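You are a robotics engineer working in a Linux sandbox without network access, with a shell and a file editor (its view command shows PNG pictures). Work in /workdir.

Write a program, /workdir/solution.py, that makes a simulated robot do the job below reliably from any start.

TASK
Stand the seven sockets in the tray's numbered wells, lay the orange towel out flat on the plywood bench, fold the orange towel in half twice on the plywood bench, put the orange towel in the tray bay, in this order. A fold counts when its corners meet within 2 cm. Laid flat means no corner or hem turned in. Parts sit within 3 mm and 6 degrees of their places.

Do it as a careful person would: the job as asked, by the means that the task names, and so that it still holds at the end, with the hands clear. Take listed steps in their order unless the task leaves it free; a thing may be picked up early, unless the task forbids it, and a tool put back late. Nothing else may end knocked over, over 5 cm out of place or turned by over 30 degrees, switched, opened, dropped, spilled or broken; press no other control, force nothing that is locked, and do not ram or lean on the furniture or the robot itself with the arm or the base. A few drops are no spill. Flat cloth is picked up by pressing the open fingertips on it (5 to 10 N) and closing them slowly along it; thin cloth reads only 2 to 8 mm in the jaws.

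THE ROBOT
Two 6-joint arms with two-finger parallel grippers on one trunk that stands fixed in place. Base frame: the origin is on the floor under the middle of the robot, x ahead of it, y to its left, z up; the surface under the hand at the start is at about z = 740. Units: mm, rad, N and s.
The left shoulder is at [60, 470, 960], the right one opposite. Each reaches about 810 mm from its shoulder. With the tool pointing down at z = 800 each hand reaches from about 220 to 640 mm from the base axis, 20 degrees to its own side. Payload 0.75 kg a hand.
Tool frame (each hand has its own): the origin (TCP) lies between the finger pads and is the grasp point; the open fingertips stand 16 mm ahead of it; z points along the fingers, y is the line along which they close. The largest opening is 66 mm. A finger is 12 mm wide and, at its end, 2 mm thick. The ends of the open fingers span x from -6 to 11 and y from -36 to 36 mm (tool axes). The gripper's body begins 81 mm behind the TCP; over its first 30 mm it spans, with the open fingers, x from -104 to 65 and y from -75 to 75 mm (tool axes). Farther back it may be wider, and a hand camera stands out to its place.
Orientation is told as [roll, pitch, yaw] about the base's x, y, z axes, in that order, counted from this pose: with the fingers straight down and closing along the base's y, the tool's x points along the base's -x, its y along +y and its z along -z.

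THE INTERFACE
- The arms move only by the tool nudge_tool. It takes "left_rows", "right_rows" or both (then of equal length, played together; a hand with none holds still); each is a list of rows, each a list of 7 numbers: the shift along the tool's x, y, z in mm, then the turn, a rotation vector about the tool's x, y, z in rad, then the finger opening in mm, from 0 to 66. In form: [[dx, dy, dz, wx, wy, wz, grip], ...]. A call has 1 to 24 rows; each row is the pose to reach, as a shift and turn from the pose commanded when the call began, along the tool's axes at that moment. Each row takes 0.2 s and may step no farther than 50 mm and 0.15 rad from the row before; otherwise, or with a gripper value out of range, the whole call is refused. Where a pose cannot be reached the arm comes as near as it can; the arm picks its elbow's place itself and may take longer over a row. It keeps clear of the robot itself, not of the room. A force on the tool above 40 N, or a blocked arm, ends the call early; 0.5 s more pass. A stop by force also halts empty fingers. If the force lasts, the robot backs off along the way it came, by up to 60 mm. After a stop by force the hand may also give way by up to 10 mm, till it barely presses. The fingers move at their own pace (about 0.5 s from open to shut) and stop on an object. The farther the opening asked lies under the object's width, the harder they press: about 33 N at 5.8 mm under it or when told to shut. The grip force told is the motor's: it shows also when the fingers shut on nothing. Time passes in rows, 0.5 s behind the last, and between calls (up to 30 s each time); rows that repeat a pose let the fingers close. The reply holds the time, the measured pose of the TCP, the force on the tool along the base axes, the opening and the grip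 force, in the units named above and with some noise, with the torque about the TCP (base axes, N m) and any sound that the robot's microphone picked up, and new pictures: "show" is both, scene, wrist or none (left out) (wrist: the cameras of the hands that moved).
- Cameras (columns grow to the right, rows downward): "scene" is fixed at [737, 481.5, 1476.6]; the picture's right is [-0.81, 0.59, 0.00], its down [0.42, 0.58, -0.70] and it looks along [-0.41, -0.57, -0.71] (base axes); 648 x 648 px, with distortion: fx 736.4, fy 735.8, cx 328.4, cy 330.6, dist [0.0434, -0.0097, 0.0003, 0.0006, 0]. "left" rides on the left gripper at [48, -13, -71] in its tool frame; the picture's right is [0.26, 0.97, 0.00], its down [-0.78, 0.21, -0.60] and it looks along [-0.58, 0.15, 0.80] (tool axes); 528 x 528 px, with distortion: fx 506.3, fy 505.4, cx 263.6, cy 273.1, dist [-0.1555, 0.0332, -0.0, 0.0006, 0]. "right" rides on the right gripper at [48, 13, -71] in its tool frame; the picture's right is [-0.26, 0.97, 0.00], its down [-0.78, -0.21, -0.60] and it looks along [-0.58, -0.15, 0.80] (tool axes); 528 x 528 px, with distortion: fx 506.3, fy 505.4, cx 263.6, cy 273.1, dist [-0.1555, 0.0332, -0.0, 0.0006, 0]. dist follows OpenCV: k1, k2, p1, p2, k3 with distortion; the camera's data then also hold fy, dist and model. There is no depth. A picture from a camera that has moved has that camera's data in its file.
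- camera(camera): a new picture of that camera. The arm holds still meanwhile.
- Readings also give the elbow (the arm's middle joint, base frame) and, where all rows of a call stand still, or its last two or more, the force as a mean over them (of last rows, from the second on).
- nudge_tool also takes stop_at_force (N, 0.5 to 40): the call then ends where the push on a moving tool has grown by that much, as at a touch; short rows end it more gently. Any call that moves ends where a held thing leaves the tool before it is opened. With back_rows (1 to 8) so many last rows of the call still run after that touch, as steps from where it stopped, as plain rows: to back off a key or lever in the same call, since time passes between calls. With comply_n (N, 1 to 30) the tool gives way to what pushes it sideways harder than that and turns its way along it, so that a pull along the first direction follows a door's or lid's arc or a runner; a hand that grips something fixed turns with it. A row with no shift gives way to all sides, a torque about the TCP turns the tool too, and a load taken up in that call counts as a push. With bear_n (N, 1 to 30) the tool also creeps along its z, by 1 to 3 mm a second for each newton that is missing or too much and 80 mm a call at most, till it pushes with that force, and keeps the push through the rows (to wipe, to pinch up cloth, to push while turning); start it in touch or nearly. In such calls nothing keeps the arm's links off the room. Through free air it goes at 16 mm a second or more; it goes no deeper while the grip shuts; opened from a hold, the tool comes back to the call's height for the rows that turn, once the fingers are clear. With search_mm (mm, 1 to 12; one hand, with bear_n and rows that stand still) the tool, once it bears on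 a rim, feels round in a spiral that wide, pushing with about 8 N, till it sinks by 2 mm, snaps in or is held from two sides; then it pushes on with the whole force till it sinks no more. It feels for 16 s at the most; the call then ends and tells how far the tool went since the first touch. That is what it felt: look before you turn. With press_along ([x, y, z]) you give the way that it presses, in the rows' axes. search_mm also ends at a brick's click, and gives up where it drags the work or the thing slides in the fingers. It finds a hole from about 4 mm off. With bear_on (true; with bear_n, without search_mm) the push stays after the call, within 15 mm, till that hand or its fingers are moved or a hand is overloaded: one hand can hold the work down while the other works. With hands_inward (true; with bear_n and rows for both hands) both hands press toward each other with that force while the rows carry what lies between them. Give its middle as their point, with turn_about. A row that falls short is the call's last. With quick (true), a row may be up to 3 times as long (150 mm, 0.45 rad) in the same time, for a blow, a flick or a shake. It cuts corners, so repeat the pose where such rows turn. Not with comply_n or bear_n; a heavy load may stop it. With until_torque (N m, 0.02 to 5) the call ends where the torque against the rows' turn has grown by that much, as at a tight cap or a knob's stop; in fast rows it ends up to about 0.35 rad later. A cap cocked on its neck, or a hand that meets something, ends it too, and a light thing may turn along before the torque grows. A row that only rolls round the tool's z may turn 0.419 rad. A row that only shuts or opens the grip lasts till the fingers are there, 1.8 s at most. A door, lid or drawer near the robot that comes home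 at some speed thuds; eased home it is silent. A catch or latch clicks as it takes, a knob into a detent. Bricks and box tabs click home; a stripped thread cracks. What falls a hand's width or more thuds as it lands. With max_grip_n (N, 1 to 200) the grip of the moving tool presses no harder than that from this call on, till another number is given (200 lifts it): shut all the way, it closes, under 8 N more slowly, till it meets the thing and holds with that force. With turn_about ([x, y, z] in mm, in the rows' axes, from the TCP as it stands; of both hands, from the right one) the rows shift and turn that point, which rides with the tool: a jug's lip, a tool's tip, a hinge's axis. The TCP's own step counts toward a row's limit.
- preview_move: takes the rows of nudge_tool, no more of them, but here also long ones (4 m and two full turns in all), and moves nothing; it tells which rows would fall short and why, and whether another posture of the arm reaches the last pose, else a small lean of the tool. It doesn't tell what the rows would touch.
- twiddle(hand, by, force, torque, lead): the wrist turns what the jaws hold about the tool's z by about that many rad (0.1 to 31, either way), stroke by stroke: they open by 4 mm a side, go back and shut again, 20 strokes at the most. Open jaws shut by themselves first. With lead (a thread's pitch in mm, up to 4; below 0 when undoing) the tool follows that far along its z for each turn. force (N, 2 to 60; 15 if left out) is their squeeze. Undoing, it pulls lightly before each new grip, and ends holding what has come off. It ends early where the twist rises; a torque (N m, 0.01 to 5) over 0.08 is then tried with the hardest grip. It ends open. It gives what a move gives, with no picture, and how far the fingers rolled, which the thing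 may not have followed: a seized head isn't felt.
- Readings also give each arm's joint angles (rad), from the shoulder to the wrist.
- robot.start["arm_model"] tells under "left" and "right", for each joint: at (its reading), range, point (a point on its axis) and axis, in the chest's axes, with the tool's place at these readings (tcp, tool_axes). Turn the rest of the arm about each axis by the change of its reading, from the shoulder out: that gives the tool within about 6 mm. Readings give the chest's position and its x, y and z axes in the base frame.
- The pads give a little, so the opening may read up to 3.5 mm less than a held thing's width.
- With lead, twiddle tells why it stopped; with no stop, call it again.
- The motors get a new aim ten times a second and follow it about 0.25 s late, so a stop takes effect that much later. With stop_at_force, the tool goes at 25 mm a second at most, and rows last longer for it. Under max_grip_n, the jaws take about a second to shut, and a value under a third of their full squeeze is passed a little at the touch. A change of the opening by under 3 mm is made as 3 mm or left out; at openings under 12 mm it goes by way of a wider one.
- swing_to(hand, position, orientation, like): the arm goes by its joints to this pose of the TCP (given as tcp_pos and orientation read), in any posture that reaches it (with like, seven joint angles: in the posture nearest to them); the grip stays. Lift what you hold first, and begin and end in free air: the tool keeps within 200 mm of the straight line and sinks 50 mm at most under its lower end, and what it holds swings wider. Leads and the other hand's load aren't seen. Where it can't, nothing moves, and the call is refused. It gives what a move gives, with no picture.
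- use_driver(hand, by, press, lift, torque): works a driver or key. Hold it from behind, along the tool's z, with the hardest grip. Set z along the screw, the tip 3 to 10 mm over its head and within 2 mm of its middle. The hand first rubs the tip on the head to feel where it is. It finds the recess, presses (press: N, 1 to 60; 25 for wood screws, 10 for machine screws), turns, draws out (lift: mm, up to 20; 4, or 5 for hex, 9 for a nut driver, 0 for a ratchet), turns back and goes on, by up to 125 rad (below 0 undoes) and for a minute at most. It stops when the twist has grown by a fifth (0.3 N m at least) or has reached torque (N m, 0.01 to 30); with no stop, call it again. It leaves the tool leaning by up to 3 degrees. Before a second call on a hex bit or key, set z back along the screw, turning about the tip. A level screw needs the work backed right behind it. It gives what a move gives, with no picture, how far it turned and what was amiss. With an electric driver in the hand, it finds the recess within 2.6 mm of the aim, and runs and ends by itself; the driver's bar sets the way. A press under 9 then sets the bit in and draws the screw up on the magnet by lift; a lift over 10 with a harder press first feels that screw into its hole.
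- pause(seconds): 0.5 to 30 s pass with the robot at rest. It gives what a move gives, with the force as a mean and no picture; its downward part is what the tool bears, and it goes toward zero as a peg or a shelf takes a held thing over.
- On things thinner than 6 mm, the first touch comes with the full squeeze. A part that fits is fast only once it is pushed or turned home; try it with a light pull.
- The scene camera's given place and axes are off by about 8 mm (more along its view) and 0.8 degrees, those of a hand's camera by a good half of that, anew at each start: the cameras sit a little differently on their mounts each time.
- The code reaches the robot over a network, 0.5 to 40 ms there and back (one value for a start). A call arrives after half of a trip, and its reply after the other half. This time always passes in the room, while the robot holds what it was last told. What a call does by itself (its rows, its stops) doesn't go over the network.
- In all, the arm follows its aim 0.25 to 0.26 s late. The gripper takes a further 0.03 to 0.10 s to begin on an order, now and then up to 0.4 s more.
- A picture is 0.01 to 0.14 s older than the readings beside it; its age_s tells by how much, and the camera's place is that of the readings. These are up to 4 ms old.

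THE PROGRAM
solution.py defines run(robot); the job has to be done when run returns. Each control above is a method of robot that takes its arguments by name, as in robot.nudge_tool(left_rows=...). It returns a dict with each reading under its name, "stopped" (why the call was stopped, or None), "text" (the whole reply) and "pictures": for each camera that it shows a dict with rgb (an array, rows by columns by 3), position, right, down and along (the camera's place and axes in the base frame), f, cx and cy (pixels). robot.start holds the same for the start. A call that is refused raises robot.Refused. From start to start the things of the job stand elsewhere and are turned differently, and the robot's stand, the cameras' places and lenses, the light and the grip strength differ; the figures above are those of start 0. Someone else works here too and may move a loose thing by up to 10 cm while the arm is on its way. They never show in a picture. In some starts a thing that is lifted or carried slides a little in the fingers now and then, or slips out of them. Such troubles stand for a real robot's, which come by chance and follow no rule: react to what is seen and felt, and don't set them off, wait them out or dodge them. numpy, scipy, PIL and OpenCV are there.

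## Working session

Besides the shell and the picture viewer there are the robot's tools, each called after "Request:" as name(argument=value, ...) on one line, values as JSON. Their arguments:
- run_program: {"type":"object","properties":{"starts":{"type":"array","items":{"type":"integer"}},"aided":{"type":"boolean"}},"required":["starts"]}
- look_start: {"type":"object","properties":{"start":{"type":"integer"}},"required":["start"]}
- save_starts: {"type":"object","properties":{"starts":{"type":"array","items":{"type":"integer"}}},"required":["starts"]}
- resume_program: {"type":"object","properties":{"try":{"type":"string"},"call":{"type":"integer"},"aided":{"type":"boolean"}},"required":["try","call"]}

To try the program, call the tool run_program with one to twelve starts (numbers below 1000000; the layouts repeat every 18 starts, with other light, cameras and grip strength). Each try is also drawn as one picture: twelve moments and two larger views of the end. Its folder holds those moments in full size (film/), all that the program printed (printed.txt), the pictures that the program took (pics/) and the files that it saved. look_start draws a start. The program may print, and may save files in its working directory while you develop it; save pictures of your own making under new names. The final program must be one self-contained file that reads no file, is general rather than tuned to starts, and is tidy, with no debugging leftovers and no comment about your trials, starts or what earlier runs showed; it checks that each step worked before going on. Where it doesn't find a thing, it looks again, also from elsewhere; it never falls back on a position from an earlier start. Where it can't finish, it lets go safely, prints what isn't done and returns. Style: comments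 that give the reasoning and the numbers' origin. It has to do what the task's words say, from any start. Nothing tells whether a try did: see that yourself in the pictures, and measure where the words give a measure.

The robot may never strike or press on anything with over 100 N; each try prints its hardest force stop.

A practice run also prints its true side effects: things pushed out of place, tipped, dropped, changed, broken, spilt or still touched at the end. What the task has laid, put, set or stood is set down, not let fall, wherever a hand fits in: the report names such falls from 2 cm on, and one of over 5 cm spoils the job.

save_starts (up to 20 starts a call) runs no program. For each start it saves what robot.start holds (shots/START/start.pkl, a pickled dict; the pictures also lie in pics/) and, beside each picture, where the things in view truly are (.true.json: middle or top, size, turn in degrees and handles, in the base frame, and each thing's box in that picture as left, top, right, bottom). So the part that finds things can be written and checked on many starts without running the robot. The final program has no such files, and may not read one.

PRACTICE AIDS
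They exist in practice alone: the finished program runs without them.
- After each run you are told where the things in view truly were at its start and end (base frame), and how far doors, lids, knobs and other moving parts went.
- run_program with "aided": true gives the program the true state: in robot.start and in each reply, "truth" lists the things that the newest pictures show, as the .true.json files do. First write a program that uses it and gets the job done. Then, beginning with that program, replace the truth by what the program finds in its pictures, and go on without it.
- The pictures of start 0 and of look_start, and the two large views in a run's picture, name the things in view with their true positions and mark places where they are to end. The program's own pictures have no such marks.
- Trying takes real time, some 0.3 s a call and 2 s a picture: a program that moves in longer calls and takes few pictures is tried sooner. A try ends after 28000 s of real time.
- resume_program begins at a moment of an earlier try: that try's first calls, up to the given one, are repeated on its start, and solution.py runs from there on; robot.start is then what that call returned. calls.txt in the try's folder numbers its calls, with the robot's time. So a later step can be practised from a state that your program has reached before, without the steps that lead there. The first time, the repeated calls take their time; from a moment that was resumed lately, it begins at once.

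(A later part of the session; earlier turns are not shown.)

```bash
cd /workdir; cat src/e_sockets.py
```

```text
# ======================================================================================
# Sockets
# ======================================================================================

# Outer diameter and height of each size, measured in pictures; a well is 1.8 mm wider.
DIAMETER = dict(zip(SIZES, (16.2, 18.8, 21.7, 24.7, 27.5, 31.1, 34.5)))
HEIGHT = dict(zip(SIZES, (37.0, 38.0, 39.0, 40.0, 42.0, 43.0, 45.0)))
CHAMFER, WELL_DEPTH = 1.0, 14.2
# Fingertips over the socket's foot. A deep grasp keeps the socket from pivoting on the pads,
# and still brings it to within 4 mm of the well's floor.
GRASP_HEIGHT = 12.0
TRAVEL = BENCH + 70.0       # clears seated sockets (53 mm over the bench) and the heap of cloth
SURE = 0.52                 # edge agreement: sockets reach 0.6 to 0.8, clutter 0.4


class Socket:
    """A socket's size and pose: the middle of its foot, and axes whose z points to its mouth."""

    def __init__(self, size, foot, axes=np.eye(3), score=0.0):
        self.size, self.foot, self.axes, self.score = size, np.array(foot, float), axes, score
        self.radius, self.height = DIAMETER[size] / 2, HEIGHT[size]

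    @property
    def top(self):
        return self.foot + self.height * self.axes[:, 2]

    @property
    def tilt(self):
        return float(np.arccos(np.clip(self.axes[2, 2], -1, 1)))

    def body(self):
        """Points round the foot and the mouth."""
        ring = self.radius * np.array([heading(angle) for angle in np.arange(12) * np.pi / 6]) @ self.axes.T
        return np.vstack([self.foot + ring, self.top + ring])

    def distance(self, points):
        """How far points lie outside the socket."""
        local = (points - self.foot) @ self.axes
        return np.maximum(np.linalg.norm(local[..., :2], axis=-1) - self.radius,
                          np.abs(local[..., 2] - self.height / 2) - self.height / 2)

    def grasp(self, yaw, lean):
        """The tool's pose, with yaw and lean in the socket's own axes, that centres it on the pads."""
        axes = tool_axes(yaw, lean)
        ahead = np.clip(11 * np.tan(lean), 5.5 - self.radius, self.radius - 5.5) - 1.5
        tip = (GRASP_HEIGHT + 7 * np.sin(abs(lean))) * UP + ahead * heading(yaw)
        return self.foot + self.axes @ (tip - TIP * axes[:, 2]), self.axes @ axes

    def carried(self, old, new):
        """This socket after the hand that holds it has gone from one pose to another."""
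        spin = new[1] @ old[1].T
        return Socket(self.size, new[0] + spin @ (self.foot - old[0]), spin @ self.axes, self.score)

    def outline(self, eye):
        """The edges that show from eye, about the middle of the mouth: points and directions."""
        r, h, c = self.radius, self.height, CHAMFER
        sight = self.axes.T @ (eye - self.top)
        angle = np.arange(36) * np.pi / 18
        out, along = np.c_[np.cos(angle), np.sin(angle), 0 * angle], np.c_[-np.sin(angle), np.cos(angle), 0 * angle]
        near = out @ sight > r
        edges = [(r * out - c * UP, along, (out + UP) @ sight > r), (r * out - h * UP, along, near | (sight[2] < -h))]
        if sight[2] > 0:
            flat = np.pi / 3 * (np.arange(36) // 6)
            side = np.c_[-np.sin(flat), np.cos(flat), 0 * flat]
            slide = (np.arange(36) % 6 - 2.5)[:, None] / 6
            edges += [((r - c) * out, along, ...),
                      (self.size / 2 * (np.cross(side, UP) + slide * side), side, ...)]
        if norm(sight[:2]) > 1.5 * r:
            for graze in np.array([-1, 1]) * np.arccos(r / norm(sight[:2])):
                line = r * heading(bearing(sight) + graze) - np.linspace(0.15, 0.95, 9)[:, None] * h * UP
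                edges.append((line, np.tile(UP, (9, 1)), ...))
        return tuple(np.vstack([edge[k][edge[2]] for edge in edges]) @ self.axes.T for k in (0, 1))

    def fitted(self, view, shifts, turns=(), blurs=(0.8, 0.55, 0.4, 0.28, 0.25, 0.25), count=300):
        """The pose nearby whose edges run best along those in the picture.

        shifts and turns list the ways in which the pose is unsure, each as long as the doubt.
        Polished steel mirrors its surroundings, so only the edges' direction counts, not their
        sign. The search draws poses at random and closes in on the best (cross-entropy method),
        in a picture blurred by fewer millimetres in each round.
        """
        random = np.random.default_rng(0)
        ways = np.array([[*shift, 0, 0, 0] for shift in shifts] + [[0, 0, 0, *spin] for spin in turns])
        mean, spread, socket = np.zeros(len(ways) + 1), np.diag([1.0] * len(ways) + [0.6]), self
        for blur in blurs:
            points, along = socket.outline(view.pos)
            draws = random.normal(size=(count, len(mean))) @ spread.T
            draws[0] = 0
            steps = draws[:, :-1] @ ways + np.outer(draws[:, -1], np.r_[0, 0, 0, socket.axes[:, 2]])
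            spins = Rotation.from_rotvec(steps[:, 3:]).as_matrix()
            # Only the hexagon shows a turn about the axis; the silhouette must not turn with it.
            tilts = Rotation.from_rotvec(draws[:, :-1] @ ways[:, 3:]).as_matrix()
            inner = (np.linalg.norm(points, axis=1) < self.radius - CHAMFER - 0.01)[None, :, None]
            moved, ahead = (np.where(inner, p @ spins.swapaxes(1, 2), p @ tilts.swapaxes(1, 2))
                            + socket.top + steps[:, None, :3] for p in (points, points + 0.3 * along))
            pixels = blur * view.focal[0] / norm(self.top - view.pos)
            scores = view.agreement(moved, ahead, 2 ** (np.clip(round(2 * np.log2(pixels)), -1, 6) / 2))
            order = np.argsort(0.002 * ((mean + draws)[:, :-1] ** 2).sum(1) - scores)[:count // 10]
            weights = np.linspace(1, 0.1, len(order)) ** 2
            best = np.average(draws[order], 0, weights)
            spread = np.linalg.cholesky(1.2 * np.cov(draws[order].T, aweights=weights) + 0.04 * spread @ spread.T)
            mean, step = mean + best, np.average(steps[order], 0, weights)
            axes = turn(step[3:]) @ socket.axes
            socket = Socket(self.size, socket.top + step[:3] - self.height * axes[:, 2], axes, scores[order[0]])
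        return socket


def spot_standing(view, tray, near, reach):
    """The upright sockets that a picture shows on the bench round a point.

    Rings of each size are tried all over the picture, rectified at the height of the mouths;
    the best places are then fitted with the whole outline of the sizes that come into question.
    """
    grid, level = Grid(near[:2] - reach, near[:2] + reach, 0.8), BENCH + HEIGHT[17]
    flat = view.rectified(grid, level)
    edges = flat.edges(1.2) * flat.free
    offset = (np.indices((53, 53)).T - 26) @ [1, 1j] * grid.step
    scores = []
    for size in SIZES:
        rings = sum(np.exp(-((np.abs(offset) - radius) / 0.9) ** 2) for radius in (DIAMETER[size] / 2 - 0.3, 0.53 * size))
        kernel = rings * np.exp(2j * np.angle(offset)) / rings.sum()
        scores.append(sum(cv2.filter2D(part(edges).astype(np.float32), -1, part(kernel)) for part in (np.real, np.imag)))
    found = []
    for index in peaks(np.max(scores, 0) * (tray.distance(grid.points(level)) > 4), 10, 0.25)[:10]:
        pixel, likely = view.project(at(grid.place(index), level)), np.argmax([score[index] for score in scores])
        guesses = [Socket(size, at(view.hit(pixel, BENCH + HEIGHT[size]), BENCH)) for size in SIZES[max(likely - 1, 0):likely + 3]]
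        best = max((guess.fitted(view, np.diag([1, 1, 0.5]), count=200) for guess in guesses), key=lambda fit: fit.score)
        if best.score > SURE:
            found.append(best)
    return found


class SocketWork(Cell):
    """Finds the sockets and stands each in its well."""

    def __init__(self, robot):
        super().__init__(robot)
        self.loose = []         # sockets known to be outside their wells
        self.seated = set()     # sizes seen standing in their wells
        self.cloth = []         # points of the bench seen covered by the towel

    def in_well(self, size):
        return Socket(size, self.tray.well(size) - WELL_DEPTH * UP)

    def obstacles(self, without=None):
        return [s for s in self.loose if s is not without] + [self.in_well(size) for size in self.seated]

    # ---- finding ----

    def remember(self, sockets):
        """Note sightings; of two at one place the surer stands."""
        for socket in sockets:
            same = [s for s in self.loose if norm(s.foot + s.top - socket.foot - socket.top) < 30]
            if all(socket.score > s.score for s in same):
                self.loose = [s for s in self.loose if s not in same] + [socket]

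    def survey(self, first=None):
        """Look down on the bench, place after place, until all loose sockets are found."""
        strip = [self.tray.place(-170, y, 30) for y in (130, -30, -190, -350)]
        wider = [self.tray.place(x, y, 30) for x, y in ((-190, 270), (-200, 50), (-200, -110), (-60, -260), (-150, -480),
                                                        (30, 0), (-30, 230), (80, -260), (60, -450))]
        self.loose, self.cloth = [], []
        for target in ([] if first is None else [at(first, BENCH + 30)]) + strip + wider:
            arm = self.look_down(target, 330)
            if arm:
                view = self.look(arm)
                self.remember(spot_standing(view, self.tray, target, 190))
                places = Grid(target - 190, target + 190, 6).points(BENCH + 10)
                orange, seen = view.resample(places, view.orange(self.tray))
                self.cloth += list(places[seen & (orange > 0.5)])
                dbg("survey", target, [(s.size, s.foot[:2].round(1), round(s.score, 2)) for s in self.loose])  #DBG
            if len(self.loose) + len(self.seated) >= len(SIZES):
                return

    def close_look(self, arm, socket):
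        """The socket as seen from just behind the grasp, or None if it is no longer there."""
        view = self.look(arm)
        seen = spot_standing(view, self.tray, socket.foot, 45)
        seen = [s for s in seen if norm(s.foot - socket.foot) < 12]
        return max(seen, key=lambda s: s.score, default=None)

    # ---- planning ----

    def best_grasp(self, arm, socket, lean, spare, others):
        """Cost, yaw and pose of the roomiest grasp with this lean."""
        best = (np.inf, None, None)
        for yaw in np.arange(48) * np.pi / 24:
            pos, axes = socket.grasp(yaw, lean)
            if axes[2, 2] < -0.6 and arm.reaches(pos, axes) and arm.reaches(pos + 70 * UP, axes, 10):
                cost = 0.5 * abs(arm.angles(pos, axes)[5])
                if cost < best[0]:
                    room = self.clearance((pos, axes), 2 * socket.radius + spare, others, self.cloth)
                    cost += 0.12 * max(8 - room, 0) ** 2
                    best = min(best, (cost, yaw, (pos, axes)), key=lambda option: option[0])
        return best

    def plan(self, socket, goal):
        """The cheapest way to make socket into goal: cost, arm, and the tool's pose at both."""
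        others, best = self.obstacles(socket), (np.inf, None, None, None)
        for lean in np.arange(0, 0.61, 0.1):
            for arm in self.arms:
                if 8 * lean ** 2 < best[0]:
                    start, end = (self.best_grasp(arm, s, lean, spare, others) for s, spare in ((socket, 14), (goal, 10)))
                    best = min(best, (start[0] + end[0] + 8 * lean ** 2, arm, start[2], end[2]), key=lambda option: option[0])
        return best

    def stopover(self, socket):
        """A free place on the bench from which the socket can go on to its well."""
        places = [self.tray.place(x, y - self.tray.pos[1], 0) for x in (-205, -180) for y in range(-150, 151, 25)]
        for foot in sorted(places, key=lambda place: abs(place[1])):
            goal = Socket(socket.size, foot)
            if all(s.distance(foot + 10 * UP) > goal.radius + 18 for s in self.obstacles(socket)):
                if self.plan(socket, goal)[0] + self.plan(goal, self.in_well(socket.size))[0] < 10:
                    return goal
        return None

    # ---- handling ----

    def pick(self, arm, socket, pose):
        """Grasp the socket; True if the fingers' gap fits its size (the pads give by 3.5 mm)."""
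        miss = self.creep(arm, pose, pose[1][:, 2], (42, 22, 8, 0), grip=2 * socket.radius + 14)
        for _ in range(2):
            if norm(miss) > 2.5:
                miss = self.creep(arm, pose, UP, (0,))
        dbg("pick miss", miss)  #DBG
        if norm(miss) < 5:
            self.set_grip(arm, 0, rows=2)
            if -4.0 < arm.gap - 2 * socket.radius < 0.5:
                return True
        self.let_go(arm, 2 * socket.radius + 14)
        return False

    def let_go(self, arm, opening):
        """Open the fingers and draw them back along their length."""
        self.set_grip(arm, opening, rows=2)
        pos, axes = arm.goal
        self.move(arm, (pos + axes[:, 2] * 70 / axes[2, 2], axes), step=18)

    def look_in_hand(self, arm, expected):
        """Measure how the socket sits in the fingers. Returns it, or None, and the picture."""
        view, (x, y, z) = self.look(arm), arm.pose[1].T
        bare = view.placed(view.pos, view.axes)
        bare.free = np.ones_like(view.free)
        held = expected.fitted(bare, [2 * x, 1.5 * y, 2 * z], [0.03 * x, 0.06 * y])
        if held.score < 0.6:        # it has slid or pivoted on the pads
            guesses = [Socket(held.size, arm.tip + turn(pivot * y) @ (expected.foot - arm.tip) + slide * z, turn(pivot * y) @ expected.axes)
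                       for slide in (-4, 0, 5, 10, 15) for pivot in (-0.4, -0.2, 0, 0.2, 0.4)]
            held = max((guess.fitted(bare, [3 * x, 1.5 * y, 3 * z], [0.03 * x, 0.1 * y], (1.2, 0.8, 0.55, 0.4, 0.28), 200)
                        for guess in guesses), key=lambda fit: fit.score)
        held = held.fitted(bare, [0.5 * x, 0.4 * y, 0.5 * z], [0.012 * x, 0.02 * y], (0.28, 0.25, 0.2, 0.2))
        dbg("in hand", held.score, "foot", arm.pose[1].T @ (held.foot - arm.tip), "change", arm.pose[1].T @ (held.foot - expected.foot), np.degrees(held.tilt))  #DBG
        return held if held.score > SURE else None, view

    def follow_tray(self, view, hidden):
        """Correct the tray's place by a close picture; False if it is not about where it was."""
        for socket in hidden:
            view.hide(socket.body(), 4)
        fitted, _, agree = fit_to_tray(view, self.tray, (14, 9, 6, 4, 3), [0.002, 0.002, 0.012, 3, 3, 0.5])
        if agree < 14:
            return False
        back = view.axes.T @ fitted.axes
        pivot = self.tray.well(hidden[0].size)
        moved = Tray(0, 0, self.tray.yaw + turn_vector(back)[2])
        moved.pos[:2] = (view.pos + back @ (pivot - fitted.pos) - moved.axes @ self.tray.local(pivot))[:2]
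        dbg("tray", agree, moved.well(hidden[0].size) - pivot, np.degrees(moved.yaw - self.tray.yaw))  #DBG
        self.tray = moved
        return True

    def sink(self, arm, held, axes):
        """Feel the held socket into its well with the tool turned to axes; True once it is in.

        Every move leaves the wrist about a millimetre off, which is all the play there is. So
        the foot is kept pressed on the rim by some 3 N (the arm yields 1 mm to a newton) and
        steered by the readings, in a widening spiral, until it sinks. Harder, it would pivot
        between the pads or drag the tray.
        """
        well, (pos, now) = self.tray.well(held.size), arm.pose
        hold = now.T @ (held.foot - pos)
        enough = min(WELL_DEPTH, (axes @ (TIP * UP - hold))[2] - 5.5 * abs(axes[2, 0])) - 3
        self.creep(arm, (well + 2 * UP - axes @ hold, axes), -UP, (32, 18, 8, 3, 0))
        lag, push, last = (arm.goal[0] - arm.pose[0])[2], 3.0, -np.inf
        for step in range(18):
            pos, now = arm.pose
            miss = well - pos - now @ hold
            dbg("   sink", step, miss)  #DBG
            if miss[2] > enough:
                return True
            if miss[2] > 2:     # inside: the wall steers, and only its friction has to be overcome
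                push, steer = push + 1.5 if miss[2] < last + 1 else 3.5, 0.3 * miss
            else:
                push, steer = 3.0, 0.8 * (miss + 0.16 * max(step - 5, 0) * heading(2.0 * step))
            if push > 9:
                break
            last = miss[2]
            self.play({arm: [(at(arm.goal[0] + steer, pos[2] + lag - push), arm.goal[1])]})
        return False

    def seat(self, arm, held, pose):
        """Bring the held socket over its well and stand it there. False if it is lost or will not go in."""
        axes = pose[1]
        for _ in range(5):
            hold = arm.pose[1].T @ (held.foot - arm.pose[0])
            # Looking from behind the grasp shows the well's rim beside the socket's foot.
            over = self.tray.well(held.size) - axes @ hold + axes[:, 2] * (TRAVEL - 3 - BENCH - TRAY_ROW_TOP) / axes[2, 2]
            before = arm.pose
            self.move(arm, (at(arm.goal[0], max(arm.goal[0][2], over[2] + 8)), arm.goal[1]), (over + 8 * UP, axes), (over, axes), step=30)
            if arm.gap < held.radius:
                return False
            held, view = self.look_in_hand(arm, held.carried(before, arm.pose))
            if held is None:
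                return False
            self.follow_tray(view, [held] + self.obstacles())
            before = arm.pose
            axes = turn(np.cross(held.axes[:, 2], UP)) @ before[1]
            if self.sink(arm, held, axes):
                self.let_go(arm, 2 * held.radius + 10)
                return True
            held = held.carried(before, arm.pose)
        return False

    def set_down(self, arm, held, goal, pose):
        """Put the held socket on the bench."""
        before = arm.pose
        over = pose[0] + (TRAVEL - BENCH) * UP
        self.move(arm, (at(arm.goal[0], over[2]), arm.goal[1]), (over, pose[1]), step=30)
        if arm.gap > held.radius:
            held = self.look_in_hand(arm, held.carried(before, arm.pose))[0] or held.carried(before, arm.pose)
            axes = turn(np.cross(held.axes[:, 2], goal.axes[:, 2])) @ arm.pose[1]
            self.creep(arm, (goal.foot - axes @ arm.pose[1].T @ (held.foot - arm.pose[0]), axes), -UP, (30, 12, 3, -2))
            self.let_go(arm, 2 * held.radius + 14)
            self.loose.append(goal)

    def check_well(self, arm, size):
        """True if the hand's camera shows the socket standing on the floor of its well."""
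        self.set_grip(arm, OPEN)
        view, wanted = self.look(arm), self.in_well(size)
        seen = wanted.fitted(view, np.diag([1.5, 1.5, 2]), 0.03 * np.eye(3)[:2])
        dbg("check", size, seen.score, seen.top - wanted.top, np.degrees(seen.tilt))  #DBG
        return seen.score > 0.45 and norm(seen.top - wanted.top) < 3

    def transfer(self, socket):
        """Take one socket a step nearer to its well. False if things are not as believed."""
        for _ in range(3):
            goal = self.in_well(socket.size)
            cost, arm, start, end = self.plan(socket, goal)
            if cost > 6:
                goal = self.stopover(socket) or goal
                cost, arm, start, end = self.plan(socket, goal)
            dbg("TRANSFER", socket.size, socket.foot, "to", goal.foot, cost, arm and arm.name)  #DBG
            if arm is None:
                return False
            self.park(self.other(arm))
            self.travel(arm, (start[0] + start[1][:, 2] * 62 / start[1][2, 2], start[1]), grip=OPEN)
            seen = self.close_look(arm, socket)
            dbg("close", seen and (seen.size, seen.foot - socket.foot, seen.score))  #DBG
            if seen is None:
                return False
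            self.loose.remove(socket)
            if seen.size == socket.size and norm(seen.foot - socket.foot) < 4:
                break
            self.loose.append(seen)
            socket = seen
        else:
            return False
        if not self.pick(arm, seen, (start[0] + at(seen.foot - socket.foot, 0), start[1])):
            return False
        if self.tray.distance(goal.foot) > 0:
            self.set_down(arm, seen, goal, end)
            return goal in self.loose
        if self.seat(arm, seen, end) and self.check_well(arm, seen.size):
            self.seated.add(seen.size)
            return True
        return False

    def stand_sockets(self):
        self.survey()
        for _ in range(4 * len(SIZES)):
            if len(self.seated) == len(SIZES):
                return
            if not self.loose:
                break
            # The roomiest first: each one gone makes room for the rest.
            socket = min(self.loose, key=lambda s: self.plan(s, self.in_well(s.size))[0])
            if not self.transfer(socket):
                self.survey(socket.foot)
        raise Stuck(f"sockets not in their wells: {sorted(set(SIZES) - self.seated)}")
```

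```bash
cd /workdir; sed -n 1,420p src/f_towel.py
```

```text
# ======================================================================================
# The towel
# ======================================================================================

LONG, SHORT, THICK = 434.0, 290.0, 4.0      # the towel, measured in pictures
DIAGONAL = float(np.hypot(LONG, SHORT))
# Fingertips tend to slide over flat cloth. Set down on either side of a corner, this far from
# its point, they push its hems up instead.
INSET, STRADDLE = 23.0, 64.0
# Where the left hand lays its corner, from the bench's edge and from the tray's side: this it
# reaches wherever the tray stands, clear of the tray and of the robot's stand.
NEAR, SIDE = 48.0, 36.0
ROUNDS = 8


class Tip:
    """A point of the towel's outline that may be a corner."""

    def __init__(self, point, inward, score):
        self.point, self.inward, self.score = point, inward, score

    @property
    def hold(self):
        return self.point + INSET * self.inward


class Shape:
    """The towel's outline on the bench, as points 1 mm apart, counter-clockwise."""

    def __init__(self, grid, mask):
        contour = max(cv2.findContours(mask.astype(np.uint8), cv2.RETR_EXTERNAL, cv2.CHAIN_APPROX_NONE)[0], key=len)
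        ring = ndimage.gaussian_filter1d(grid.place(contour[:, 0, ::-1]), 1.2, axis=0, mode="wrap")
        self.area = cv2.contourArea(ring.astype(np.float32), True)
        ring, self.area = ring[::int(np.sign(self.area)) or 1], abs(self.area)
        run = np.r_[0, np.cumsum(np.linalg.norm(np.diff(ring, axis=0), axis=1))]
        steps = np.arange(run[-1])
        self.ring = np.c_[np.interp(steps, run, ring[:, 0]), np.interp(steps, run, ring[:, 1]), np.full(len(steps), BENCH)]
        self.middle = at(grid.place(np.argwhere(mask).mean(0)), BENCH)

    def straight(self, index, way):
        """The outline leaving a point: a point on it, its direction and how far it runs straight."""
        line = None
        for length in (20, 26, 34, 44, 58, 75, 100):
            points = self.ring[(index + way * np.arange(4, length)) % len(self.ring)]
            mean = points.mean(0)
            along = np.linalg.svd(points - mean, full_matrices=False)[2][0]
            if line and np.abs(np.cross(points - mean, along)[:, 2]).max() > 1.3:
                break
            line = mean, along * np.sign(along @ (points[-1] - points[0])), length
        return line

    def tips(self):
        """The outline's points, scored by how like a corner they are.

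        Two hems meet sharply, square or (where the corner is creased) narrower, and run on
        straight; where folds make a point, it is blunt or its sides bend.
        """
        back, ahead = (np.roll(self.ring, k, 0) - self.ring for k in (16, -16))
        bend = np.arctan2(np.cross(ahead, back)[:, 2], (ahead * back).sum(1)) % (2 * np.pi)
        found = []
        for index in np.flatnonzero((bend == ndimage.minimum_filter1d(bend, 25, mode="wrap")) & (bend < 2.3)):
            (p, a, run_a), (q, b, run_b) = self.straight(index, 1), self.straight(index, -1)
            angle = np.arccos(np.clip(a @ b, -1, 1))
            meet = p + a * np.cross(q - p, b)[2] / (np.cross(a, b)[2] + 1e-9)
            blunt = norm(meet - self.ring[index]) * np.tan(angle / 2)
            square = np.exp(-((angle - np.pi / 2) / (0.22 if angle > np.pi / 2 else 0.75)) ** 2)
            score = square * np.sqrt(min(run_a, 60) * min(run_b, 60)) / 60 / (1 + (blunt / 4) ** 2)
            found.append(Tip(self.ring[index], unit(a + b), max(score, 0.02)))
            found[-1].features = (angle, blunt, run_a, run_b)  #DBG
        return sorted(found, key=lambda tip: -tip.score)

    def box(self):
        """Corners of the smallest rectangle round it: near left, near right, far right, far left."""
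        corners = cv2.boxPoints(cv2.minAreaRect(self.ring[:, :2].astype(np.float32)))
        corners = np.c_[corners, np.full(4, BENCH)]
        return corners[np.argsort([(bearing(c - corners.mean(0)) - np.pi / 2) % (2 * np.pi) for c in corners])]

    def corners(self):
        """The outline's points that reach farthest into the corners of its box."""
        box = self.box()
        outward = [unit(unit(c - box[k - 1]) + unit(c - box[(k + 1) % 4])) for k, c in enumerate(box)]
        return [Tip(self.ring[(self.ring @ out).argmax()], -out, 1.0) for out in outward]

    def gaps(self, points):
        return np.array([np.linalg.norm(self.ring - point, axis=1).min() for point in points])


class TowelWork(Cell):
    """Spreads the towel, folds it and lays it in the bay."""

    def __init__(self, robot):
        super().__init__(robot)
        self.let_go_at = []     # where the hands last let go of the towel, and how sure that it was a corner

    def spot(self, x, y, z=0.0):
        """A point of the free bench right of the tray: x from the bench's edge, y from the tray's side."""
        return self.tray.place(-250 + x, -TRAY_HALF[1] - y, z)

    def in_wells(self):
        return [Socket(size, self.tray.well(size) - WELL_DEPTH * UP) for size in SIZES]

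    # ---- finding ----

    def scan(self, near=None):
        """Look down on the towel until its whole outline has been seen."""
        grid = Grid(self.spot(-90, 700), self.spot(560, -330), 1.0)
        points, cover = grid.points(BENCH + THICK), np.full(grid.shape, np.inf)
        searches = [self.spot(x, y) for x, y in ((170, 230), (330, 120), (330, 400), (100, 480), (200, -150))]
        target, mask, tried = searches.pop(0) if near is None else near, None, []
        for _ in range(8):
            arm = self.look_down(target, 450) or self.look_down(target, 330)
            tried.append(target)
            if arm:
                view = self.look(arm)
                orange, seen = view.resample(points, view.orange(self.tray))
                cover = np.where(seen, np.minimum(cover, orange), cover)    # folds hide bench, never the reverse
            labels, count = ndimage.label(ndimage.binary_closing(np.isfinite(cover) & (cover > 0.4), iterations=3))
            sizes = np.bincount(labels.ravel())[1:]
            if not count or sizes.max() < 2000:
                if not searches:
                    break
                target = searches.pop(0)
                continue
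            mask = ndimage.binary_fill_holes(labels == 1 + sizes.argmax())
            unseen = points[ndimage.binary_dilation(mask, iterations=3) & ~mask & np.isinf(cover)]
            if len(unseen) < 12:
                break
            # Aim a little beyond the unseen stretch that lies farthest from all aims so far.
            edge = unseen[np.min([np.linalg.norm(unseen - aim, axis=1) for aim in tried], 0).argmax()]
            target = unseen[np.linalg.norm(unseen - edge, axis=1) < 250].mean(0)
        if mask is None:
            raise Stuck("the towel is not to be seen")
        shape = Shape(grid, mask)
        dbg_scan(self, grid, mask, shape)  #DBG
        return shape

    # ---- handling ----

    def pinch_pose(self, arm, point, along, goal=None, turned=0.0, opening=STRADDLE):
        """Cost and pose of the best pinch whose ridge runs about along this direction.

        The wrist must be left room to turn the cloth by an angle on its way to goal.
        """
        best, out = (np.inf, None), arm.outward(point)
        swing = 0.0 if goal is None else turned - wrap(arm.outward(goal) - out)
        for off in (0, -0.25, 0.25, -0.5, 0.5):
            towards = out + wrap(bearing(along) + off - out, np.pi)
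            for yaw in (towards, towards + np.pi):
                spin = max(abs(wrap(yaw - out)), abs(wrap(yaw - out) + swing))
                pose = arm.holding_pose(at(point, BENCH + THICK), yaw, towards, most=0.7) if spin < 2.75 else None
                if pose and self.clearance((pose[0] + 3 * UP, pose[1]), opening, self.in_wells()) > 3:
                    cost = 2 * abs(off) + 0.2 * spin + norm(lean_and_yaw(pose[1])[0])
                    best = min(best, (cost, pose), key=lambda option: option[0])
        return best

    def pinch(self, arm, pose, opening=STRADDLE, force=5.0, follow=np.zeros(3)):
        """Press the fingertips on the cloth and close them slowly. True if cloth is in the jaws.

        The hand moves by follow for each millimetre that a finger closes.
        """
        self.travel(arm, (pose[0] + 45 * UP, pose[1]), grip=opening)
        miss = self.creep(arm, (pose[0] + 3 * UP, pose[1]), -UP, (20, 8, 0))
        down = [float(k) for k in arm.command[1].T @ -UP]
        if follow.any(): self.set_grip(arm, opening, 6, bear_n=force, press_along=down); dbg('pressed', arm.tip, 'outer z', arm.tip[2] - BENCH - arm.gap / 2 * abs(arm.pose[1][2, 1]), arm.force)  #DBG
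        for _ in range(3):      # cloth that slides off a pad is taken for a loss, and halts the fingers
            grips = np.r_[[arm.gap] * 5, np.linspace(arm.gap - 4, 0, 12), 0, 0]
            (pos, axes), closed = arm.goal, (arm.gap - np.maximum(grips, 8)).clip(0) / 2
            if not self.play({arm: [(pos + k * follow, axes) for k in closed]}, {arm: grips}, bear_n=force, press_along=down):
                break
        dbg("pinch", arm.name, "miss", miss, "tip", arm.tip, "lean", norm(lean_and_yaw(pose[1])[0]), "force", arm.force, "GAP", arm.gap)  #DBG
        return arm.gap > 1.0

    def end_pose(self, arm, end, way, roll, opening):
        """The pose with one fingertip on the bench before a folded end and the other, higher by a
        roll of the hand, on its layers; None if out of reach. way points into the cloth."""
        out = arm.outward(end)
        yaw = out + wrap(bearing(way) + np.pi / 2 - out, np.pi)
        for pitch in np.arange(0, 0.31, 0.03):
            axes = turn(roll * np.cross(way, UP)) @ tool_axes(yaw, pitch)
            across = axes[:, 1] * np.sign(axes[:, 1] @ way)
            pos = end - P['out'] * way + opening / 2 * across - TIP * axes[:, 2]
            if arm.reaches(pos, axes) and self.clearance((pos + 3 * UP, axes), opening, self.in_wells()) > 3:
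                return pos, axes
        return None

    def pinch_end(self, arm, pose, way, opening):
        """Push the layers of a folded end up against the finger that stays on them."""
        return self.pinch(arm, pose, opening, P['force'], P['follow'] * way - abs(pose[1][2, 1]) * UP)

    def sweep(self, routes, speed=150.0, **options):
        """Lead the fingertips through lists of (point, yaw), the arms in step, at this many mm/s."""
        routes = {arm: [(arm.goal[0] + TIP * arm.goal[1][:, 2], lean_and_yaw(arm.goal[1])[1])] + list(route)
                  for arm, route in routes.items()}
        paths = {arm: [] for arm in routes}
        for leg in range(len(next(iter(routes.values()))) - 1):
            count = max(int(np.ceil(norm(route[leg + 1][0] - route[leg][0]) / (0.2 * speed) + 1e-6)) for route in routes.values())
            for arm, route in routes.items():
                (a, _), (b, _) = route[leg:leg + 2]
                yaw_a, yaw_b = (arm.outward(p) + wrap(yaw - arm.outward(p)) for p, yaw in route[leg:leg + 2])
                for k in np.arange(1, count + 1) / count:
                    paths[arm].append(self.carrying_pose(arm, a + k * (b - a), yaw_a + k * (yaw_b - yaw_a)))
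        return self.play({arm: path + path[-1:] for arm, path in paths.items()}, **options)

    @staticmethod
    def carrying_pose(arm, tip, yaw):
        """The most upright pose for the fingertips at a point, or as near to it as they come."""
        out = arm.outward(tip)
        towards = out + np.pi * (norm((tip - arm.shoulder)[:2]) < 300)
        for short in range(0, 400, 5):
            pose = arm.holding_pose(tip - short * heading(out), yaw, towards, most=1.7, slack=10)
            if pose:
                return pose
        raise Stuck(f"the {arm.name} hand does not reach {tip.round()}")

    def release(self, *arms, opening=30.0):
        self.play({arm: [arm.goal] * 4 for arm in arms}, {arm: np.linspace(8, opening, 4) for arm in arms})
        self.play({arm: arm.glide(arm.goal, (arm.goal[0] + 70 * UP, arm.goal[1]), 20) for arm in arms})

    def give_up_hold(self):
        """After a miss or a slip: lower what still hangs in a hand onto the free bench, and let go."""
        for arm in self.arms:
            if arm.grip == 0 and arm.gap > 1.0 and arm.tip[2] > BENCH + 40:
                self.park(self.other(arm)) if self.other(arm).gap <= 1.0 else None
                yaw = lean_and_yaw(arm.goal[1])[1]
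                self.sweep({arm: [(at(self.spot(110, 200), arm.tip[2]), yaw), (self.spot(60, 110, 40), yaw)]})
        self.release(*[arm for arm in self.arms if arm.grip < OPEN])

    def trail(self, tip):
        """Hang the towel from a tip and lay it out in a line that ends where the left hand reaches.

        What hangs lowest, and so trails last, is always a corner.
        """
        arm, start, end = self.right, self.spot(320, 410), self.spot(55, 15)
        turned = wrap(bearing(start - end) - bearing(tip.inward))
        pose = self.pinch_pose(arm, tip.hold, tip.inward, end, turned)[1]
        self.park(self.left)
        if pose is None or not self.pinch(arm, pose):
            return self.give_up_hold()
        yaw = lean_and_yaw(pose[1])[1]
        route = [(at(tip.hold, BENCH + 160), yaw), ((tip.hold + start) / 2 + 400 * UP, yaw + turned / 2), (start + 540 * UP, yaw + turned / 2)]
        route += [(start + k * (end - start) + z * UP, yaw + turned * (1 + k) / 2) for k, z in ((0, 490), (0.25, 400), (0.7, 170), (1, 10))]
        if self.sweep({arm: route}):
            return self.give_up_hold()
        self.let_go_at = [(arm.tip, tip.score)]
        self.release(arm)

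    def abreast(self, yaws, *stages, **options):
        """Lead both hands through stages of (x, height, distance between them), side by side."""
        return self.sweep({arm: [(self.spot(x, SIDE + span * (arm is self.right), z), yaws[arm]) for x, z, span in stages]
                           for arm in self.arms}, **options)

    def lift_by_two(self, poses):
        """Pinch with both hands and raise them a little. True if both hold the towel."""
        return (all(self.pinch(arm, poses[arm]) for arm in self.arms)
                and not self.sweep({arm: [(at(arm.tip, BENCH + 90), lean_and_yaw(arm.goal[1])[1])] for arm in self.arms})
                and min(arm.gap for arm in self.arms) > 1.0)

    def shake_out(self, tips, poses, yaws):
        """Lift the towel by two tips, draw it taut between them and lay it down towards the robot."""
        left, right = self.arms
        if not self.lift_by_two(poses) or self.abreast(yaws, (200, 350, norm(left.tip - right.tip) - 15)):
            return self.give_up_hold()
        span = DIAGONAL - 2 * INSET if norm(tips[0].point - tips[1].point) > LONG + 20 else LONG - INSET
        dbg_snap(self, "hang")  #DBG
        far = next(x for x in range(390, 150, -5) if left.holding_pose(self.spot(x, SIDE, 260), yaws[left], left.outward(self.spot(x, SIDE)), most=1.7, slack=10))
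        if self.abreast(yaws, (far, 320, span), (far, 270, span), (far - 25, 215, span), (NEAR + 40, 45, span), (NEAR, 10, span)):
            return self.give_up_hold()
        dbg_snap(self, "laid")  #DBG
        self.let_go_at = [(arm.tip, tip.score) for arm, tip in zip(self.arms, tips)]
        self.release(left, right)

    # ---- spreading ----

    @staticmethod
    def flaws(shape):
        """How far the towel falls short of its full rectangle, at its worst place."""
        box = shape.box()
        sides = np.linalg.norm(box - np.roll(box, -1, 0), axis=1)
        rim = np.vstack([np.linspace(a, b, 12) for a, b in zip(box, np.roll(box, -1, 0))])
        return max(LONG - sides.max(), SHORT - sides.min(), shape.gaps(rim).max())

    def pair_poses(self, a, b):
        """Each hand's pinch of two tips and its yaw for laying them down; None if out of reach."""
        line, poses, yaws = bearing(b.point - a.point), {}, {}
        for arm, tip, inward in ((self.left, a, line), (self.right, b, line + np.pi)):
            # With the line between the hands along the bench's edge, the cloth leaves each hand half forward.
            turned = wrap(-np.pi / 2 - line) + wrap(inward + arm.side * np.pi / 4 - bearing(tip.inward))
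            poses[arm] = self.pinch_pose(arm, tip.hold, tip.inward, self.spot(NEAR, 230 - 195 * arm.side), turned)[1]
            if poses[arm] is None:
                return None
            yaws[arm] = lean_and_yaw(poses[arm][1])[1] + turned
        return poses, yaws

    def best_pair(self, tips):
        """The two tips that promise most, with their pinches; None if no pair is worth a try."""
        options = []
        for a in tips:
            for b in tips:
                span = norm(a.point - b.point)
                if span > SHORT + 10 and (a.point - b.point)[1] > 0.3 * span:
                    # A long hem is the aim. Only opposite corners lie farther apart; laid down
                    # from those, the towel shows all four.
                    if span > LONG + 20:
                        options.append((0.1 + 0.02 * (a.score + b.score) + 1e-4 * span, a, b))
                    else:
                        options.append((np.interp(span, (SHORT + 10, LONG - 30), (0.4, 1)) * a.score * b.score, a, b))
        for worth, a, b in sorted(options, key=lambda option: -option[0]):
            plan = worth > 0.06 and self.pair_poses(a, b)
            if plan:
                dbg("PAIR", worth, a.point, b.point)  #DBG
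                return ((a, b), *plan)
        return None

    def spread(self):
        """Handle the towel until it lies flat; returns its shape."""
        for _ in range(ROUNDS):
            shape = self.scan()
            dbg("flaws", self.flaws(shape))  #DBG
            if self.flaws(shape) < 12:
                return shape
            tips = shape.tips()
            for point, score in self.let_go_at:     # a corner stays creased from the pinch
                for tip in sorted(tips, key=lambda tip: norm(tip.hold - point))[:1]:
                    tip.score = max(tip.score, 0.9 * score) if norm(tip.hold - point) < 30 else tip.score
            self.let_go_at = []
            pair = self.best_pair(tips)
            if pair:
                if norm(pair[0][0].point - pair[0][1].point) > LONG + 20:
                    pair[0][0].score = pair[0][1].score = 1.0
                self.shake_out(*pair)
            else:
                self.trail(max(tips, key=lambda tip: (0.15 + tip.score) * norm(tip.point - shape.middle) ** 2
                               * (self.pinch_pose(self.right, tip.hold, tip.inward)[1] is not None)))
        raise Stuck("the towel does not lie flat")

    # ---- folding ----

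    def corner_in(self, view, guess, inward):
        """The square corner near guess, with hems along the tray's sides, that fits a picture best.

        The hems tell where it is even when its point is hidden.
        """
        signs = np.sign([inward @ heading(self.tray.yaw), inward @ heading(self.tray.yaw + np.pi / 2)])
        steps = np.arange(-50.0, 71)
        points = (guess + steps[:, None, None] * signs[0] * heading(self.tray.yaw)
                  + steps[:, None] * signs[1] * heading(self.tray.yaw + np.pi / 2))
        orange, seen = view.resample(points, view.orange(self.tray))
        votes = np.where(orange > 0.4, 1.0, -1.0) * seen
        inside = votes[::-1, ::-1].cumsum(0).cumsum(1)[::-1, ::-1]
        return points[np.unravel_index((inside - 3 * (np.abs(steps[:, None]) + np.abs(steps))).argmax(), inside.shape)]

    def steer(self, goals, yaws):
        """Bring fingertips to points, allowing for the lag that their last move left.

        What two hands lag towards each other is the pull of the hem, and is left alone.
        """
        lags = {arm: arm.goal[0] - arm.pose[0] for arm in goals}
        sideways = np.mean([lag[1] for lag in lags.values()])
        return self.sweep({arm: [(goals[arm] + [lag[0], sideways, lag[2]], yaws[arm])] for arm, lag in lags.items()}, 80)

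    def fold_across(self, shape):
        """Halve the flat towel's width. True if the hands did not lose it.

        Corners pinched from above cannot be turned over, so it is the other half that turns: the
        towel is hung from its near corners, laid down forwards, and the held half is drawn back.
        """
        plan = self.pair_poses(*shape.corners()[:2])
        if not plan or not self.lift_by_two(plan[0]):
            return self.give_up_hold()
        yaws, span = plan[1], P['span']
        if self.abreast(yaws, (30, 150, span), (P['x0'], 300, span), (P['x0'], 255, span), (P['x0'] + 30, 215, span),
                        (P['x1'], 165, span), (P['x1'], 115, span), (P['x1'] - 45, 100, span)):
            return self.give_up_hold()
        tell(self, 'drawn')  #DBG
        corners = {arm: self.spot(P['x1'] - 130, SIDE + span / 2 - arm.side * LONG / 2, THICK) for arm in self.arms}
        ahead, leftward = heading(self.tray.yaw), heading(self.tray.yaw + np.pi / 2)
        for short, height in ((40, 42), (24, 26), (P['dx'], P['low'])):
            middle = np.mean(list(corners.values()), 0)
            if self.steer({arm: corner + short * ahead + (height - THICK) * UP + ((middle - corner) @ leftward + arm.side * span / 2) * leftward
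                           for arm, corner in corners.items()}, yaws):
                return self.give_up_hold()
            if short > 20:
                corners = {arm: self.corner_in(self.look(arm), corners[arm], ahead - arm.side * leftward) for arm in self.arms}
                dbg('corners', spots(self, np.array(list(corners.values()))))  #DBG
        tell(self, 'over')  #DBG
        self.release(*self.arms)
        tell(self, 'fold 1')  #DBG
        if P['pat']:
            spots_ = {arm: corners[arm] + 18 * unit(ahead - arm.side * leftward) for arm in self.arms}
            turn_ = {arm: yaws[arm] + arm.side * np.pi / 2 * (P['pat'] == 1) for arm in self.arms}
            for arm in self.arms: arm.grip = 14.0 if P['pat'] == 1 else 0.0
            self.sweep({arm: [(spots_[arm] + 45 * UP, turn_[arm])] for arm in self.arms})
            self.steer({arm: spots_[arm] + 22 * UP for arm in self.arms}, turn_); self.look(self.left)
            self.steer({arm: spots_[arm] + 2 * UP for arm in self.arms}, turn_)
            if P['pat'] == 2: self.play({arm: [arm.goal] * 5 for arm in self.arms}, {arm: np.linspace(6, 30, 5) for arm in self.arms})
            tell(self, 'pressed')
            self.sweep({arm: [(spots_[arm] + 60 * UP, turn_[arm])] for arm in self.arms})
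            tell(self, 'patted'); self.look(self.left)
        return True

    def fold_along(self, shape):
        """Lay the right end of the folded strip on its left end. True if the hand did not lose it."""
        left, right = self.arms
        corners = shape.corners()
        a, b, c, d = (tip.point for tip in corners)
        way = unit(a + d - b - c)
        pose = self.end_pose(right, b + P['part'] * (c - b), way, P['roll2'], P['open2'])
        self.park(left)
        if pose is None or not self.pinch_end(right, pose, way, P['open2']):
            return self.give_up_hold()
        # Held 165 mm high, the strip reaches 292 mm from the hand. Lifted thus, it is drawn far
        # enough from the tray for a finger to get between them later.
        hold, yaw = at(right.tip, BENCH), lean_and_yaw(pose[1])[1]
        top = hold + ((self.spot(120, P['end'] + 292) - hold) @ way) * way
        if self.sweep({right: [(hold + 0.25 * (top - hold) + 60 * UP, yaw), (top + 165 * UP, yaw)]}):
            return self.give_up_hold()
        tell(self, 'up')  #DBG
        lookout = self.overhead(left, (a + d) / 2, 330)
        if lookout:
            self.travel(left, lookout)
```

```bash
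cd /workdir; sed -n 421,900p src/f_towel.py
```

```text
            view = self.look(left)
            a, d = (self.corner_in(view, tip.point + 2 * THICK * UP - 15 * way, tip.inward) for tip in (corners[0], corners[3]))
            self.park(left)
        dbg('ends', spots(self, np.array([a, b, c, d])))  #DBG
        goal = at(a + P['part'] * (d - a), BENCH) - P['short2'] * way
        yaw += wrap(bearing(d - a) - bearing(np.cross(way, UP)))
        if (self.sweep({right: [(goal - k * way + z * UP, yaw) for k, z in ((190, 165), (80, 120), (35, 70))]})
                or self.steer({right: goal - 10 * way + 40 * UP}, {right: yaw}) or self.steer({right: goal + P['low2'] * UP}, {right: yaw})):
            return self.give_up_hold()
        tell(self, 'over')  #DBG
        self.release(right)
        tell(self, 'fold 2')  #DBG
        return True

    def stow(self, shape):
        """Carry the folded towel into the bay by its open end, which keeps the layers together.

        Where the left hand does not reach that end, the right one takes it and turns it about.
        """
        a, b, c, d = (tip.point for tip in shape.corners())
        way = unit(b + c - a - d)
        for arm in self.arms:
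            pose = self.end_pose(arm, (a + d) / 2, way, P['roll3'], P['open3'])
            if pose:
                break
        self.park(self.other(arm))
        if pose is None or not self.pinch_end(arm, pose, way, P['open3']):
            return self.give_up_hold()
        self.look(arm); tell(self, 'pinched')  #DBG
        hold, yaw = at(arm.tip, BENCH), lean_and_yaw(pose[1])[1]
        lift = [(hold + 30 * way + 90 * UP, yaw), (hold + 60 * way + 270 * UP, yaw)]
        trailing = heading(self.tray.yaw - arm.side * np.pi / 2)
        yaw += bearing(trailing) - bearing(way)
        goal = self.tray.place(25, arm.side * (LONG / 4 - P['in3']), TRAY_FLOOR)
        lay = [(goal + k * trailing + z * UP, yaw) for k, z in ((P['far3'], 260), (P['far3'], 180), (P['far3'] - 40, 125), (25, 45))]
        if self.sweep({arm: lift + lay}) or self.steer({arm: goal + P['low3'] * UP}, {arm: yaw}):
            return self.give_up_hold()
        tell(self, 'over'); self.look(arm)  #DBG
        self.release(arm, opening=P['rel3'])
        tell(self, 'stowed'); self.look(arm)  #DBG
        return True
```

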